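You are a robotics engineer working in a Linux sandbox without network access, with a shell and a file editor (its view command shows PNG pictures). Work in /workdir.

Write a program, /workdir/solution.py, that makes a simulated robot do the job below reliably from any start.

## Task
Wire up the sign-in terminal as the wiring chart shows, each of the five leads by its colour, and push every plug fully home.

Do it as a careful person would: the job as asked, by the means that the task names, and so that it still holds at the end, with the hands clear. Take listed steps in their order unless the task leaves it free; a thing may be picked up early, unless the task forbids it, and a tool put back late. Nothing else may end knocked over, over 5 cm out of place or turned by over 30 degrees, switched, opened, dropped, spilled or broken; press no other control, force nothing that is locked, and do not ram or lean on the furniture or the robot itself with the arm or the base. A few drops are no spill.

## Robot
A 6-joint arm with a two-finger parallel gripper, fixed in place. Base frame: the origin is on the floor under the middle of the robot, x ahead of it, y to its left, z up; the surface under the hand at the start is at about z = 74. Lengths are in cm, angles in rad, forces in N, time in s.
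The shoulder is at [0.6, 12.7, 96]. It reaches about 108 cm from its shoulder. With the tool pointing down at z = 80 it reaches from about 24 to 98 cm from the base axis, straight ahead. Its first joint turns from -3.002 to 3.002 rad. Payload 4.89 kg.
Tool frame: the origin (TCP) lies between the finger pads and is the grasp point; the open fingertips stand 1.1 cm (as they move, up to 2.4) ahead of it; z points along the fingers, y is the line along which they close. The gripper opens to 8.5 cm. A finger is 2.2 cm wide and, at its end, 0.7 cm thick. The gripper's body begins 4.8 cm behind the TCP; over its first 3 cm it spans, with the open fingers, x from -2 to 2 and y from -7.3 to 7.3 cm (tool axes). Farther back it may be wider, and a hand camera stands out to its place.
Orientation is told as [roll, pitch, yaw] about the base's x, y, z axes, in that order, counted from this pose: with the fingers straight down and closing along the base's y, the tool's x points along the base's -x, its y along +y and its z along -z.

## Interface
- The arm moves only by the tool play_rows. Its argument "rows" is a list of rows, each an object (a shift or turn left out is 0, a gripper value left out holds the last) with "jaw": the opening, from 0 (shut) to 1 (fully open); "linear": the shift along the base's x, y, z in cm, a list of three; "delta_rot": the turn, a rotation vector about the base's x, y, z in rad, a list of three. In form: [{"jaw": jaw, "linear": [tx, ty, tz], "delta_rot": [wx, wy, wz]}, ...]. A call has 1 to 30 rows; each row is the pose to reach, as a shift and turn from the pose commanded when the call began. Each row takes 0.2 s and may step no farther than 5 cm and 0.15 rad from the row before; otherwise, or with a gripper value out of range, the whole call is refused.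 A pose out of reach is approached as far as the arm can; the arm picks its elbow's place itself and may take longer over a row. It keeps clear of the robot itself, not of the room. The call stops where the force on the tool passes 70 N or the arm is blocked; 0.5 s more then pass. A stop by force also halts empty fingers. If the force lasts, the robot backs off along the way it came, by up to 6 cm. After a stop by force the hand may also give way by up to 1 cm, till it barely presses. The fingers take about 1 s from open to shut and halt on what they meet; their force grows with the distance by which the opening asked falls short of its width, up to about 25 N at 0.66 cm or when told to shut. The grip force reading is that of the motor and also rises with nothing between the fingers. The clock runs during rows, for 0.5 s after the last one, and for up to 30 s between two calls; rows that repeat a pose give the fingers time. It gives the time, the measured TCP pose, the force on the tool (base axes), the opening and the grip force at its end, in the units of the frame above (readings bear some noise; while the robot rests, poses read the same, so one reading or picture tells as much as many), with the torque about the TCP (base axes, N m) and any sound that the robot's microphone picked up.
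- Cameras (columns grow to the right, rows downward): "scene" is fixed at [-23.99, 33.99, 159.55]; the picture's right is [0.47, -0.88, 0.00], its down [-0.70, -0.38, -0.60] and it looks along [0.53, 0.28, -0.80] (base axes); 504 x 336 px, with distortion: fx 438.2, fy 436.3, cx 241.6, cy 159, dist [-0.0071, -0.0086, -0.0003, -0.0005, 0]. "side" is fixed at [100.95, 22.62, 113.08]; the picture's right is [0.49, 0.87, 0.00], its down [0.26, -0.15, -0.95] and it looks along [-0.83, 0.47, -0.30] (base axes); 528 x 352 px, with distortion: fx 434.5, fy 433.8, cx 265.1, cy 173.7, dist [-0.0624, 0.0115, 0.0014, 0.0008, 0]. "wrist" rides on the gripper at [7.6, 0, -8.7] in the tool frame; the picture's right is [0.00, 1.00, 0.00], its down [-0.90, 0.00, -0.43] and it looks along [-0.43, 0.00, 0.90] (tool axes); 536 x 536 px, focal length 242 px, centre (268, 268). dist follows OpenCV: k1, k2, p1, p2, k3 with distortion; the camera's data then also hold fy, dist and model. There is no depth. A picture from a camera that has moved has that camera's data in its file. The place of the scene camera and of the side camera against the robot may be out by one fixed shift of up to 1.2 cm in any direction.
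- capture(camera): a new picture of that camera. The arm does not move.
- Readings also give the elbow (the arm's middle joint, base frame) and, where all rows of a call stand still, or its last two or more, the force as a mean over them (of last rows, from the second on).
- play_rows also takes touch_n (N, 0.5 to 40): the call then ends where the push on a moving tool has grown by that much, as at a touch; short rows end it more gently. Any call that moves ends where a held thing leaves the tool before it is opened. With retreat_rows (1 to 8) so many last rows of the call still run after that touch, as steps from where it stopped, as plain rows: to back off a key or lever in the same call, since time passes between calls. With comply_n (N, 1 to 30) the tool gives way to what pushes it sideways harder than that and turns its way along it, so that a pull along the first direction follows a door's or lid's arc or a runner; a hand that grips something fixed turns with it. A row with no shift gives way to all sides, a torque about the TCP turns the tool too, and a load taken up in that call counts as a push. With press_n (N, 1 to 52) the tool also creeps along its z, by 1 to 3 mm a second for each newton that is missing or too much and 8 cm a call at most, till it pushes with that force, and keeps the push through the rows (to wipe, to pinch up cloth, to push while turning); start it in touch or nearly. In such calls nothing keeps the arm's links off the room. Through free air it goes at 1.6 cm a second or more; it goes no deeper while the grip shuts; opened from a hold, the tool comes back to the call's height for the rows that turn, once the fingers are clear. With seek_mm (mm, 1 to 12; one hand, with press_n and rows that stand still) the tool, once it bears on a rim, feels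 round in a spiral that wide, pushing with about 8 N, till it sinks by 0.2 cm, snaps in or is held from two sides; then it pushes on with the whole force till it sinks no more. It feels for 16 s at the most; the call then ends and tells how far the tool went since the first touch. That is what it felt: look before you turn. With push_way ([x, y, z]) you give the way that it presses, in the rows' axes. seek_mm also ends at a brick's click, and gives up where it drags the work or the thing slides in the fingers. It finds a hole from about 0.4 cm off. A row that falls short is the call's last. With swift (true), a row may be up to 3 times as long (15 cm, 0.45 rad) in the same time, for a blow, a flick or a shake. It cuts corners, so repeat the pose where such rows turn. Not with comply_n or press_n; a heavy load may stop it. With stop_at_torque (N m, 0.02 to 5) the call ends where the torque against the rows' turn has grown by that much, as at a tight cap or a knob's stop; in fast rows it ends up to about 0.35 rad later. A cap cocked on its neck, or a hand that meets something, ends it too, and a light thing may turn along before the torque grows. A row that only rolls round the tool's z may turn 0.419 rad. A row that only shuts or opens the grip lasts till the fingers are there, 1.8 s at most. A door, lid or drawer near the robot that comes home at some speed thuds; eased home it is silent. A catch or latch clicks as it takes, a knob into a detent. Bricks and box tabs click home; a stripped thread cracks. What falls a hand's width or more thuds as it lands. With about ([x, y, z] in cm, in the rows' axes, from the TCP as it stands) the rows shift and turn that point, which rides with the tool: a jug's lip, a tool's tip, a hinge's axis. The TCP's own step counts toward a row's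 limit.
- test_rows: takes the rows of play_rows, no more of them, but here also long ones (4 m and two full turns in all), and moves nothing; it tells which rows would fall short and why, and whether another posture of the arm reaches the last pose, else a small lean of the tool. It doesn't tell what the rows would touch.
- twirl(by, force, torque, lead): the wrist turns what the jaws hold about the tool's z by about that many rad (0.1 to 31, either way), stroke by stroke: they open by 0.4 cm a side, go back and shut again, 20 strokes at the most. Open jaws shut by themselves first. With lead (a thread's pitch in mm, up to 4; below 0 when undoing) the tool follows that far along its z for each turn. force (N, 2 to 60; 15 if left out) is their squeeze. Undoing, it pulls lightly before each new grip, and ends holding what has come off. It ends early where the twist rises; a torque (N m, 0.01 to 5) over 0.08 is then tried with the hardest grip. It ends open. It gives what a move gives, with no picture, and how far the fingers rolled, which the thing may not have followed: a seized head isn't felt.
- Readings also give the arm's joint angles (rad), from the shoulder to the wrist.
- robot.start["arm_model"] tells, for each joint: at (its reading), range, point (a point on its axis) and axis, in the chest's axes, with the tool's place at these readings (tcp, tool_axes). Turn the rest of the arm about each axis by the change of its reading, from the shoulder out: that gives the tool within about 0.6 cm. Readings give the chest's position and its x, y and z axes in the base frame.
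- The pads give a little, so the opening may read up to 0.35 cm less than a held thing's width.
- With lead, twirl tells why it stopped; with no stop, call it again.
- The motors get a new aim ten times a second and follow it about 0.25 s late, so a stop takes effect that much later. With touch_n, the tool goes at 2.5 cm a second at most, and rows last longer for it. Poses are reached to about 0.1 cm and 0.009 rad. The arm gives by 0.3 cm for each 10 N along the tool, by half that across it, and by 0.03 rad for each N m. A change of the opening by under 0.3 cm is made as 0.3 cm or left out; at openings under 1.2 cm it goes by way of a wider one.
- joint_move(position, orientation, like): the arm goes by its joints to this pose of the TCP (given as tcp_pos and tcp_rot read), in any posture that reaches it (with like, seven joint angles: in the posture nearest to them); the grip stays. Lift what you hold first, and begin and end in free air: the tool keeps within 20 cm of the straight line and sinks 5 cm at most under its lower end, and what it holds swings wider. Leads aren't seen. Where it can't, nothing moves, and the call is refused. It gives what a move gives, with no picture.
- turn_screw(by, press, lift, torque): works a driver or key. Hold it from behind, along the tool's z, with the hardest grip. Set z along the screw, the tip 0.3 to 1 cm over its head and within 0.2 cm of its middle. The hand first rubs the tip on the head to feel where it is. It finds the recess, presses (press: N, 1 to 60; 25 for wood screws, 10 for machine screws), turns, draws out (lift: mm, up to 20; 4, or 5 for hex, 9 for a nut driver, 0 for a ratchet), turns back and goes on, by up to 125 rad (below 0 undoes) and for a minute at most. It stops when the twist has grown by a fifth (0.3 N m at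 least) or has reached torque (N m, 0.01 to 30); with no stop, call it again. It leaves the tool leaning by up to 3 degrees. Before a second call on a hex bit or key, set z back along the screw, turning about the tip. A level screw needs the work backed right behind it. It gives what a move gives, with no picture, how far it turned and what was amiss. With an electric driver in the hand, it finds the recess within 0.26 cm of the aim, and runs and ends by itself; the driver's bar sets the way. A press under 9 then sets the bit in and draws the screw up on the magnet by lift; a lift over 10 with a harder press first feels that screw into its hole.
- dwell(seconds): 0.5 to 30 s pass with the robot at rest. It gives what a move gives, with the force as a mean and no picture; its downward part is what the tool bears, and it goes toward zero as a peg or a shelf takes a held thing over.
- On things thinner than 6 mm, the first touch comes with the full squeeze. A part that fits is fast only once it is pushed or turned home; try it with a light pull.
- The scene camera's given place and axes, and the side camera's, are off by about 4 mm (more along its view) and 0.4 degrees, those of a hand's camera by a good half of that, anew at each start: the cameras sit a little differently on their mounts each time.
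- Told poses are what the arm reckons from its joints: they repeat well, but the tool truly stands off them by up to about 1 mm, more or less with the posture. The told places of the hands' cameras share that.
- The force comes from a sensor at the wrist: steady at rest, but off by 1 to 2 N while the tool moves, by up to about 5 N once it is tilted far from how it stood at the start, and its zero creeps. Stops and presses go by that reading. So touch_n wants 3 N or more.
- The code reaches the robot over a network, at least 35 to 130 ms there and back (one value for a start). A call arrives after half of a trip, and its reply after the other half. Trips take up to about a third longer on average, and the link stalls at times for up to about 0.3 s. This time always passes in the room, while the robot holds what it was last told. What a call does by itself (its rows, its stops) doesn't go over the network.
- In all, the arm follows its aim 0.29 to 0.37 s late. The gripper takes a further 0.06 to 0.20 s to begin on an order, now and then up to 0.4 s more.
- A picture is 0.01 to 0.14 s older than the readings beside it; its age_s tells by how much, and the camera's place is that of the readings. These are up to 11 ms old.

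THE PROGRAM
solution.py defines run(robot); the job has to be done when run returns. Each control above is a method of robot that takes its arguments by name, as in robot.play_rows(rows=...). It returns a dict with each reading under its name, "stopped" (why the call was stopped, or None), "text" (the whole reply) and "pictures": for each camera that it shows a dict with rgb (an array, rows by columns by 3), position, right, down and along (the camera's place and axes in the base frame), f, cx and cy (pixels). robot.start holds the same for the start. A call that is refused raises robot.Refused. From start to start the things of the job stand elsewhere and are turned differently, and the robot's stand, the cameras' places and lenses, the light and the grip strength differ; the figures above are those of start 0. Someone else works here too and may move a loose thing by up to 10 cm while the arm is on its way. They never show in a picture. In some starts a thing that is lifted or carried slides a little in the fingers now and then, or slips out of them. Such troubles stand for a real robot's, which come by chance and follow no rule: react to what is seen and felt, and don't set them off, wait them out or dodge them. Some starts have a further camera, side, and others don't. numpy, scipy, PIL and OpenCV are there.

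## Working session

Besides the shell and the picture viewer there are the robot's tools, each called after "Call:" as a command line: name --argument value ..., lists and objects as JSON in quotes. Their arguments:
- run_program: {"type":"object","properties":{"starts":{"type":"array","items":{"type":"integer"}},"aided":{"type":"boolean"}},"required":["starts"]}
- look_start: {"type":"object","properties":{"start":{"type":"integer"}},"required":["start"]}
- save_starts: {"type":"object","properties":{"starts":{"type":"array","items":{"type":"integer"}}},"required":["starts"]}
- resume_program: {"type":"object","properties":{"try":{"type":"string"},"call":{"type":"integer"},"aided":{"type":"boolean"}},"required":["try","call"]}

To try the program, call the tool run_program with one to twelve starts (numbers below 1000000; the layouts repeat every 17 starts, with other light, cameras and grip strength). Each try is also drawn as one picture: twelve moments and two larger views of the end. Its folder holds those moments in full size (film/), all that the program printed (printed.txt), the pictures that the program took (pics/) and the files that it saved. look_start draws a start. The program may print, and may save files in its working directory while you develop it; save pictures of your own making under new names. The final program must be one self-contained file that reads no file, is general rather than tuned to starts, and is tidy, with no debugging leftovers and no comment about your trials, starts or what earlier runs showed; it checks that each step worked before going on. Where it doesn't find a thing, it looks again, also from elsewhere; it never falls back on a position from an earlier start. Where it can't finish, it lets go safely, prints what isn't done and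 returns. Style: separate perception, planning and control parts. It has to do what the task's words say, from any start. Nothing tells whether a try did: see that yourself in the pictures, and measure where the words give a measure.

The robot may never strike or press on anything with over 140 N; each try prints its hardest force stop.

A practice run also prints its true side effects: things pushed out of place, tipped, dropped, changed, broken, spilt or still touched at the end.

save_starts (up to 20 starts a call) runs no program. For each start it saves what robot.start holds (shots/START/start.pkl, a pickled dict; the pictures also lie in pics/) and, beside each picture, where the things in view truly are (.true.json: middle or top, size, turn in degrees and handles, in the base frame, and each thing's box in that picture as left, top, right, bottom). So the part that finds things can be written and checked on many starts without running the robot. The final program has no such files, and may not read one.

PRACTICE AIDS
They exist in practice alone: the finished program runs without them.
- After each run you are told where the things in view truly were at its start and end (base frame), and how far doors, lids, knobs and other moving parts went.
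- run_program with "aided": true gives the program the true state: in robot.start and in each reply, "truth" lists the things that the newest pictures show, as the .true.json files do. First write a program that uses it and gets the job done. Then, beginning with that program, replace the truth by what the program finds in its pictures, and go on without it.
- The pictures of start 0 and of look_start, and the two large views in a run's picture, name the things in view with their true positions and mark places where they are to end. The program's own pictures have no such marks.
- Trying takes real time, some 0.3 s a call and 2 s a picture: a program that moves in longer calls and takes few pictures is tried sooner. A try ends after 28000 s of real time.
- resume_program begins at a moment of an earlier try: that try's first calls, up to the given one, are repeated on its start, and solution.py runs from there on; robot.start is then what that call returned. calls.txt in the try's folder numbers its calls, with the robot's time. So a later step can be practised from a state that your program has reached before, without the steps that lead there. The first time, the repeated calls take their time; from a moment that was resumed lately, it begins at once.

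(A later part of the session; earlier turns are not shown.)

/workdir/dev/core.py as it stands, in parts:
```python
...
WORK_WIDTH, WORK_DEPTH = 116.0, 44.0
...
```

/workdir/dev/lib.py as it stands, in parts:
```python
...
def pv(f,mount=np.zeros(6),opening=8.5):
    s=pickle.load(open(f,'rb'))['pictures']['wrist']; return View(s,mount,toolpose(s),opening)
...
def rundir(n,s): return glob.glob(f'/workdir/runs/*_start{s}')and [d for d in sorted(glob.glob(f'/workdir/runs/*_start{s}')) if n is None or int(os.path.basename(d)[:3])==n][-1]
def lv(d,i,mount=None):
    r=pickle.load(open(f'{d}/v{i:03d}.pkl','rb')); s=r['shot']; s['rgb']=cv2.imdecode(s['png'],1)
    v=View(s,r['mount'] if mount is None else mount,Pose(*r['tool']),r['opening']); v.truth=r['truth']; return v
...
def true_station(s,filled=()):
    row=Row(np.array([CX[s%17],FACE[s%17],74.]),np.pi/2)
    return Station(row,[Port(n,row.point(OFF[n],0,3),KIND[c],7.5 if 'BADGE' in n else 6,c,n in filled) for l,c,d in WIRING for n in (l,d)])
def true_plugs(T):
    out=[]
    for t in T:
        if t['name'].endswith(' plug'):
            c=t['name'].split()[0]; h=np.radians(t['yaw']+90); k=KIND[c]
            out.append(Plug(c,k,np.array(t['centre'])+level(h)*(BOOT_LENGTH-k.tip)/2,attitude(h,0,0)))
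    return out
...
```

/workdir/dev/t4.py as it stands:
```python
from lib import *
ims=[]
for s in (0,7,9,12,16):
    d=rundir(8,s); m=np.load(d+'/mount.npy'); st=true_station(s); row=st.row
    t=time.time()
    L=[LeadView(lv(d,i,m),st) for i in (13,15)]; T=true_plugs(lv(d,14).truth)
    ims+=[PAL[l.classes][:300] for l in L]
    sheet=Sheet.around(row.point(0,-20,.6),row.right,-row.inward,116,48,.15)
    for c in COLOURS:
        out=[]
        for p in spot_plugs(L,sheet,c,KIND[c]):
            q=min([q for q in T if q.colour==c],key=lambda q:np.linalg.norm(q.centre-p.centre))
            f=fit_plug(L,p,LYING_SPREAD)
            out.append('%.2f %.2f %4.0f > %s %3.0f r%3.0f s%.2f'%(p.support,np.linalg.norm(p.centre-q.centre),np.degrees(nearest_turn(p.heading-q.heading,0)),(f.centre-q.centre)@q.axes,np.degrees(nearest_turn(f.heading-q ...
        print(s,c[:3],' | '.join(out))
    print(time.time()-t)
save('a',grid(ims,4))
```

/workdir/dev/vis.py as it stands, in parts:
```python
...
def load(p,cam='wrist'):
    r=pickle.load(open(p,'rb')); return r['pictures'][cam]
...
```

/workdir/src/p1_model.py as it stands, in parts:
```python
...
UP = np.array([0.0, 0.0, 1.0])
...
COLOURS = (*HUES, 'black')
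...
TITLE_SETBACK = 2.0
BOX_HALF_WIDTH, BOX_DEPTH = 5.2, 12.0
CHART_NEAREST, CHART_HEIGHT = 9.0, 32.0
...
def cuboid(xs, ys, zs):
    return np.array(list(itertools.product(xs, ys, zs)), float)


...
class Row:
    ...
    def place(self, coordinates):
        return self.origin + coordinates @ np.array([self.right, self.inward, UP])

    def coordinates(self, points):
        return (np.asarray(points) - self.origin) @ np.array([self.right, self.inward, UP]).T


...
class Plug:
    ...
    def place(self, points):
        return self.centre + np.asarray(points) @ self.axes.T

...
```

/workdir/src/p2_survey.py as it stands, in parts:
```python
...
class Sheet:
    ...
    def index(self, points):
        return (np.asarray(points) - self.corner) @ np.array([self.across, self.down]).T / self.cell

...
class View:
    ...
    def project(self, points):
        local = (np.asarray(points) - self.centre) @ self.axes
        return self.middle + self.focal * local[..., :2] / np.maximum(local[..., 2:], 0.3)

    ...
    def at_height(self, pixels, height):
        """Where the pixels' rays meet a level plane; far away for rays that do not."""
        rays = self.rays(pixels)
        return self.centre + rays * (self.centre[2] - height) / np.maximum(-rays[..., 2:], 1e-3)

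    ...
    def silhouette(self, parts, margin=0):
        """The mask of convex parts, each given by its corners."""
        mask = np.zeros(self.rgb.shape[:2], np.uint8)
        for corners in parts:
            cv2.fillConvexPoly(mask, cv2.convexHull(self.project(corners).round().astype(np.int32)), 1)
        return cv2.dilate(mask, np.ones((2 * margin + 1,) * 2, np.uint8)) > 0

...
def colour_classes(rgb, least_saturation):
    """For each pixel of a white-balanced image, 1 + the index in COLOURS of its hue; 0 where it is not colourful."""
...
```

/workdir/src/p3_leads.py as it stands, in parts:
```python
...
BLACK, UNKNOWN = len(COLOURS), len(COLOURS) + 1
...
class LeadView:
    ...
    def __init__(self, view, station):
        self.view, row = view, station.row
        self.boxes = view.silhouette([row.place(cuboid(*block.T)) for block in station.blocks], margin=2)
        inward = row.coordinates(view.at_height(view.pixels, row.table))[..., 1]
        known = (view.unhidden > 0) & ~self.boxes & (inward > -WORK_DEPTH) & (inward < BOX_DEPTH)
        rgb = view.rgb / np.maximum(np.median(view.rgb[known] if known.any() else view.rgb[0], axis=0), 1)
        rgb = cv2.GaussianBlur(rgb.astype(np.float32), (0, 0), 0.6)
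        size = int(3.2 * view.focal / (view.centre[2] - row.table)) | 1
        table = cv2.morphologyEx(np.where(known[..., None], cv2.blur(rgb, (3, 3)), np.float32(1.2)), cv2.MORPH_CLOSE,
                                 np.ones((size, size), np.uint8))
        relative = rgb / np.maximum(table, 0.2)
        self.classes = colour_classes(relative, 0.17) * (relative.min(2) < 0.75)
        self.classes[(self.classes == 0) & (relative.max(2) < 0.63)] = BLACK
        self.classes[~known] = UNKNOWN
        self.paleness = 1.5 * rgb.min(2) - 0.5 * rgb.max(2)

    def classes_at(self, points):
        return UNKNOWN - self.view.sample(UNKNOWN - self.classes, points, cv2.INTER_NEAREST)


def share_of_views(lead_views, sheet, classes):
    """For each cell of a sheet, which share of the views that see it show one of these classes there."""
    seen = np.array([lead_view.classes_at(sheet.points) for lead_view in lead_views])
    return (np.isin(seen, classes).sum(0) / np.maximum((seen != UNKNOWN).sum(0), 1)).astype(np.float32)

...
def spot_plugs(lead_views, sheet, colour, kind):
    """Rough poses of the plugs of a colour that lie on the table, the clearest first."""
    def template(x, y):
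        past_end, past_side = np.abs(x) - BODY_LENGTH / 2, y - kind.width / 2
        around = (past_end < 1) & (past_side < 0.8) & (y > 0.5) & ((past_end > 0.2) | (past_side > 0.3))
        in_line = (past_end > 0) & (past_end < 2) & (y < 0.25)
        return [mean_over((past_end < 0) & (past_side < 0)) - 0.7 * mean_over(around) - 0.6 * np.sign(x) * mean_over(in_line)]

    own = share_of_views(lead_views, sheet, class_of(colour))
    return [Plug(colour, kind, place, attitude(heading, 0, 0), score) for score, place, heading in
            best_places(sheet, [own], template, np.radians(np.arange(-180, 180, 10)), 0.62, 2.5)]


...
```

View /workdir/v/a.png

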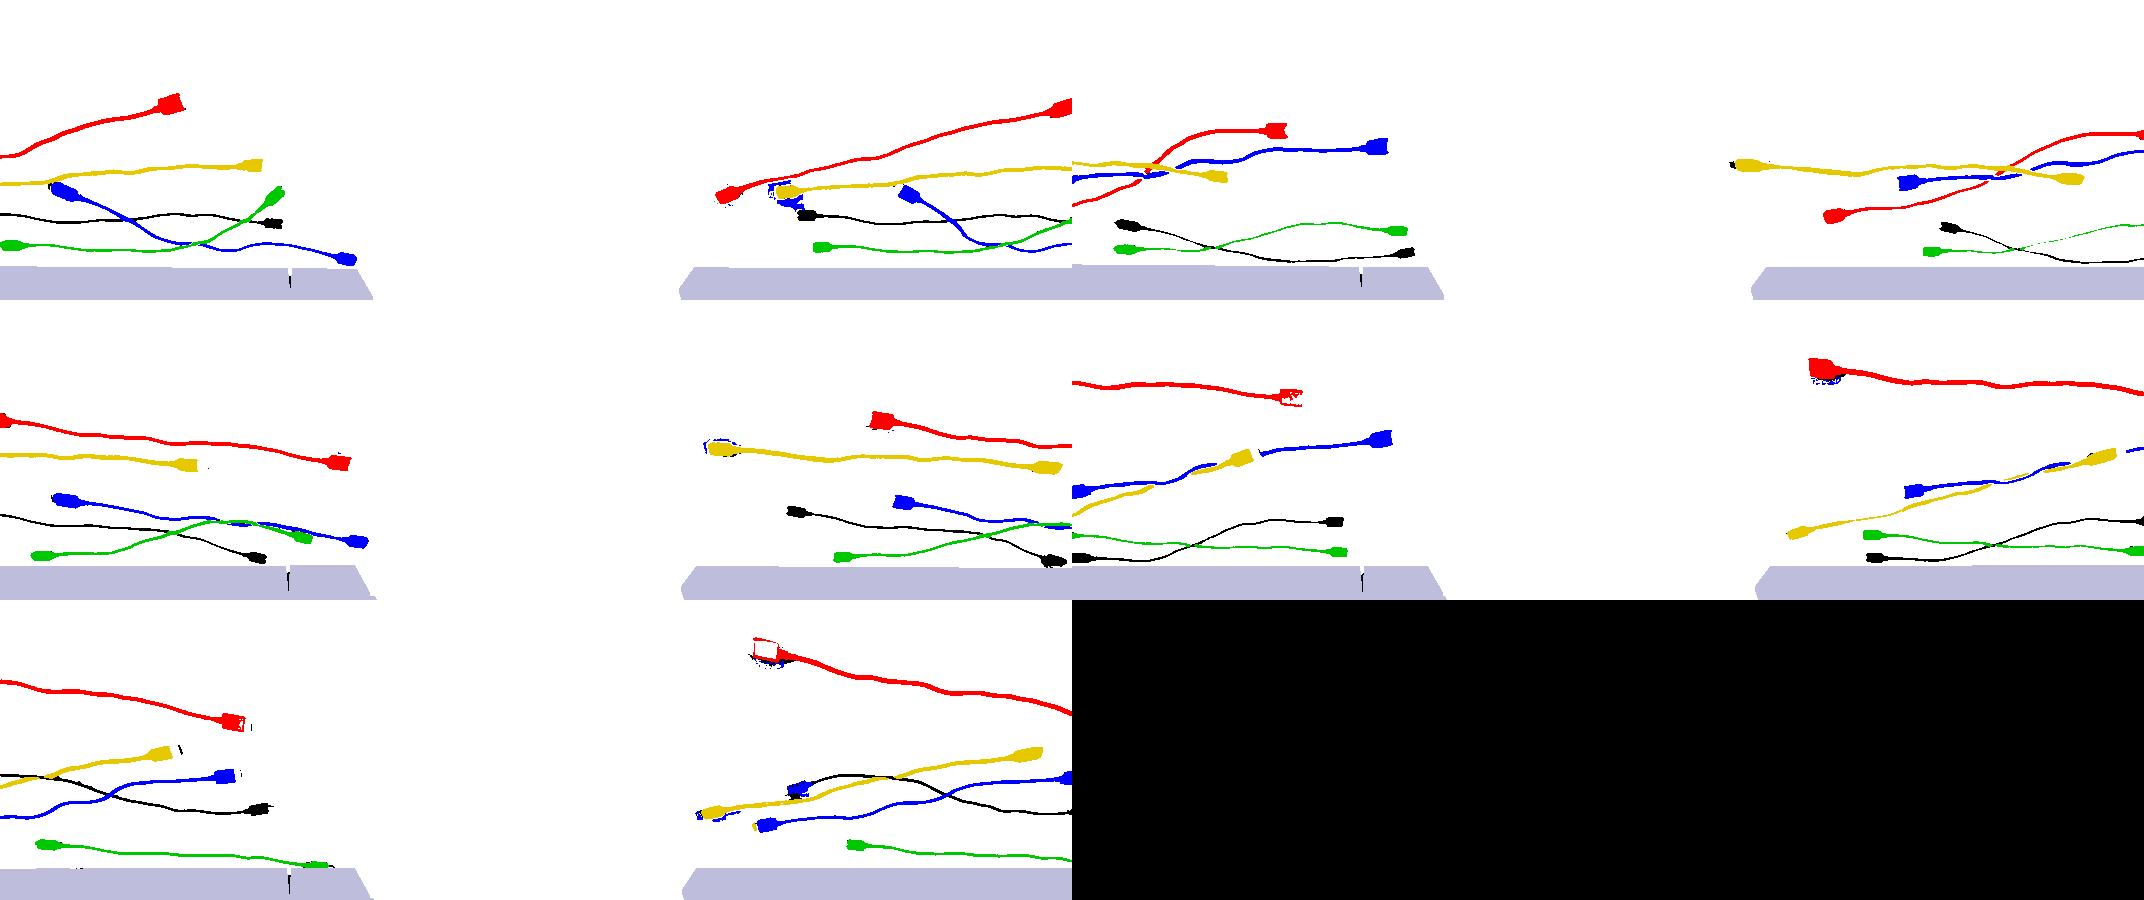

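```bash
cd /workdir && cat > dev/t1.py <<'E'
from lib import *
def relative(view,st):
    row=st.row
    boxes = view.silhouette([row.place(cuboid(*block.T)) for block in st.blocks], margin=2)
    inward = row.coordinates(view.at_height(view.pixels, row.table))[..., 1]
    known = (view.unhidden > 0) & ~boxes & (inward > -WORK_DEPTH) & (inward < BOX_DEPTH)
    rgb = view.rgb / np.maximum(np.median(view.rgb[known], axis=0), 1)
    rgb = cv2.GaussianBlur(rgb.astype(np.float32), (0, 0), 0.6)
    size = int(3.2 * view.focal / (view.centre[2] - row.table)) | 1
    table = cv2.morphologyEx(np.where(known, cv2.blur(rgb.min(2), (3, 3)), np.float32(1.2)), cv2.MORPH_CLOSE,np.ones((size, size), np.uint8))
    return rgb/table[...,None],known
S={c:[] for c in COLOURS}; N=[]
def add(v,T,s):
    rel,known=relative(v,true_station(s))
    hsv=cv2.cvtColor(rel,cv2.COLOR_RGB2HSV)
    flat=known&(cv2.erode(rel.min(2),np.ones((9,9)))>.85); N.append(np.percentile(hsv[...,1][flat],[50,99.9]))
    for p in true_plugs(T):
        x,y=v.project(p.centre+UP*.5).round().astype(int)
        if 5<x<530 and 5<y<300 and known[y,x]:
            r=np.median(rel[y-1:y+2,x-1:x+2].reshape(-1,3),0); h=cv2.cvtColor(r[None,None],cv2.COLOR_RGB2HSV)[0,0]
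            S[p.colour].append([(h[0]+30)%360-30,h[1],h[2],1-(1.5*r.min()-.5*r.max())])
for s in range(17):
    d=f'/workdir/runs/{"004" if s<9 else "005"}_start{s}'
    for f in ('/over.pkl','/over2.pkl'): add(pv(d+f),pickle.load(open(d+'/over.pkl','rb'))['truth'],s)
for s in (0,7,9,12,16):
    d=rundir(8,s); m=np.load(d+'/mount.npy')
    for i in range(1,16): add(lv(d,i,m),lv(d,14).truth,s)
for c in COLOURS: print(c,len(S[c])); print(np.percentile(S[c],[0,3,50,97,100],axis=0).T)
print(np.percentile(N,[50,95,100],axis=0))
E
cd dev && python t1.py
```

```text
red 89
[[-0.56  1.    2.45  4.08  4.41]
 [ 0.41  0.48  0.64  0.81  0.83]
 [ 0.9   1.12  1.25  1.7   2.  ]
 [ 0.52  0.65  0.95  1.23  1.33]]
yellow 97
[[44.79 45.15 47.22 48.46 49.04]
 [ 0.47  0.55  0.69  0.8   0.83]
 [ 1.27  1.31  1.49  1.9   2.35]
 [ 0.59  0.75  1.06  1.34  1.47]]
green 151
[[123.58 124.76 128.33 130.53 131.49]
 [  0.32   0.41   0.54   0.6    0.63]
 [  0.68   0.81   0.94   1.2    1.94]
 [  0.42   0.64   0.82   0.91   0.96]]
blue 108
[[215.02 215.18 217.23 219.66 220.06]
 [  0.43   0.51   0.65   0.75   0.79]
 [  0.74   1.07   1.18   1.7    3.07]
 [  0.53   0.7    0.98   1.14   1.23]]
black 148
[[  6.03  38.23 221.06 286.92 329.94]
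 [  0.     0.01   0.06   0.15   0.16]
 [  0.17   0.23   0.33   0.66   0.84]
 [  0.21   0.37   0.7    0.81   0.85]]
[[0.01 0.04]
 [0.03 0.09]
 [0.05 0.7 ]]
```

```bash
cd /workdir && python - <<'E'
s=open('/workdir/src/p3_leads.py').read()
a=s.index("        table = cv2.morphologyEx(np.where(known[..., None]"); b=s.index("    def classes_at")
s=s[:a]+'''        self.paleness = 1.5 * rgb.min(2) - 0.5 * rgb.max(2)
        table = cv2.morphologyEx(np.where(known, cv2.blur(self.paleness, (3, 3)), np.float32(1.2)), cv2.MORPH_CLOSE,
                                 np.ones((size, size), np.uint8)).clip(0.2)
        contrast = known * (1 - self.paleness / table)
        self.classes = colour_classes(rgb / table[..., None], 0.2)
        self.classes[(colour_classes(rgb / table[..., None], 0.28) == 0) & (rgb.max(2) < 0.68 * table)] = BLACK
        self.classes[contrast < np.maximum(0.22, 0.48 * cv2.dilate(contrast, np.ones((5, 5), np.uint8)))] = 0
        self.classes[~known] = UNKNOWN

'''+s[b:]
s=s.replace("0.62, 2.5)]","0.75, 3.2)]")
open('/workdir/src/p3_leads.py','w').write(s)
s=open('/workdir/src/p1_model.py').read()
s=s.replace("BOX_HALF_WIDTH, BOX_DEPTH = 5.2, 12.0","BOX_HALF_WIDTH, BOX_DEPTH = 5.4, 12.0")
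open('/workdir/src/p1_model.py','w').write(s)
E
cd dev && python t4.py | cut -c1-230
```

```text
0 red 1.26 0.22   -1 > [ 0.15  0.05 -0.04]   1 r -0 s1.00 | 1.18 0.28   -4 > [ 0.02 -0.04  0.1 ]   0 r  1 s0.99
0 yel 1.29 0.15   -4 > [ 0.   -0.04  0.04]   0 r  6 s1.00 | 1.27 0.07    3 > [-0.18  0.07  0.02]   3 r -2 s1.00B
0 gre 1.26 0.20   -2 > [-0.05 -0.04 -0.15]   2 r  4 s1.00 | 1.23 0.05   -1 > [-0.    0.02 -0.03]   1 r -5 s0.99
0 blu 1.22 0.25    3 > [ 0.17 -0.04 -0.06]   1 r  2 s0.98 | 1.16 0.20    5 > [ 0.14  0.12 -0.15]   1 r -3 s0.97B
0 bla 1.24 0.14    1 > [ 0.1   0.11 -0.15]  -2 r  4 s1.00 | 1.21 0.11    3 > [-0.02 -0.09 -0.14]  -2 r -6 s1.00
3.1873953342437744
7 red 1.27 0.05   -1 > [ 0.12  0.12 -0.04]   1 r -1 s1.00 | 1.26 0.21   -1 > [ 0.02 -0.04  0.04]  -0 r  3 s0.97B
7 yel 1.26 0.27    2 > [ 0.17  0.04 -0.03]  -0 r -2 s1.00 | 1.15 0.25   -4 > [ 0.18 -0.03  0.  ]  -0 r  0 s1.00B | 0.77 13.76  172 > [-13.53   1.07   0.01] 180 r  1 s0.57 | 0.75 8.36    6 > [-7.88  0.52 -0.16]  34 r -7 s0.66C
7 gre 1.22 0.11   -1 > [-0.05  0.1  -0.03]   4 r -9 s0.99 | 1.20 0.24    3 > [ 0.09 -0.06 -0.16]  -2 r -4 s1.00
7 blu 1.25 0.18    3 > [ 0.02  0.1  -0.04]  -1 r  4 s1.00B | 1.19 0.16   -6 > [ 0.13 -0.11 -0.06]  -1 r -4 s0.96
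7 bla 1.29 0.05   -2 > [ 0.08 -0.08 -0.16]  -6 r -9 s1.00 | 1.22 0.05    3 > [-0.04  0.04 -0.12]   1 r -3 s0.98
3.0988101959228516
9 red 1.22 0.18   -3 > [ 0.01 -0.03 -0.05]  -0 r -3 s1.00 | 1.19 0.16   -3 > [0.13 0.06 0.03]   1 r  4 s0.98
9 yel 1.29 0.25    3 > [0.05 0.13 0.02]  -2 r  2 s1.00 | 1.19 0.21    3 > [-0.04 -0.05 -0.01]   0 r -2 s0.96
9 gre 1.25 0.33   -6 > [-0.03  0.09  0.  ]  -5 r -9 s0.62 | 1.19 0.17    7 > [0.08 0.01 0.12]   3 r -7 s1.00
9 blu 1.26 0.35   -1 > [ 0.1  -0.12 -0.07]   1 r  1 s1.00 | 1.20 0.06   -1 > [ 0.14  0.1  -0.1 ]   2 r -4 s0.97
9 bla 1.20 0.07   -1 > [ 0.05  0.12 -0.16]   1 r -3 s1.00 | 1.10 0.25   -6 > [-0.02 -0.06 -0.07]  -1 r -3 s0.97
3.523724317550659
12 red 1.23 0.20    4 > [ 0.06  0.06 -0.03]  -0 r -3 s0.97 | 1.21 0.21    3 > [-0.06 -0.08 -0.05]  -1 r  3 s1.00
12 yel 1.23 0.59    6 > [ 0.27  0.12 -0.03]   1 r -2 s1.00 | 1.21 0.23    3 > [-0.07 -0.06 -0.25]   1 r -4 s0.97 | 0.79 6.06 -174 > [-6.08 -0.39 -0.01] 177 r  0 s0.44
12 gre 1.27 0.20    3 > [0.02 0.06 0.14]   1 r -2 s1.00 | 1.24 0.16    2 > [-0.06 -0.    0.17]   0 r -3 s1.00
12 blu 1.26 0.20    1 > [0.11 0.13 0.05]  -0 r  2 s0.99B | 1.26 0.10    1 > [ 0.   -0.09 -0.02]  -0 r -3 s1.00
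12 bla 1.25 0.21   -2 > [ 0.   -0.03  0.14]  -3 r -7 s1.00 | 1.25 0.20    4 > [0.08 0.02 0.18]   1 r  1 s0.95
4.849332809448242
16 red 1.27 0.15   -1 > [ 0.09 -0.14 -0.04]   0 r -1 s0.97 | 1.22 0.10   -1 > [ 0.02  0.11 -0.01]  -0 r  0 s1.00
16 yel 1.26 0.20   -1 > [ 0.03 -0.03  0.01]  -1 r -0 s1.00 | 1.23 0.08   -1 > [0.02 0.08 0.28]  -1 r  2 s0.97 | 0.80 3.31  169 > [-3.24  0.25 -0.  ] 176 r  0 s0.77 | 0.76 6.87  -11 > [-6.93 -0.43 -0.  ]  -7 r -5 s0.55
16 gre 1.22 0.03    5 > [-0.01 -0.06 -0.11]  -1 r -1 s0.98 | 1.13 0.35    5 > [0.   0.03 0.01]  -1 r  0 s1.00
16 blu 1.27 0.05    0 > [ 0.03 -0.01 -0.05]  -1 r  0 s1.00 | 1.23 0.14    3 > [0.03 0.06 0.04]   0 r  1 s1.00
16 bla 1.19 0.21    1 > [ 0.03  0.02 -0.12]   1 r  4 s1.00 | 1.16 0.16    2 > [ 0.01  0.05 -0.06]   1 r -1 s1.00B
4.26719069480896
```

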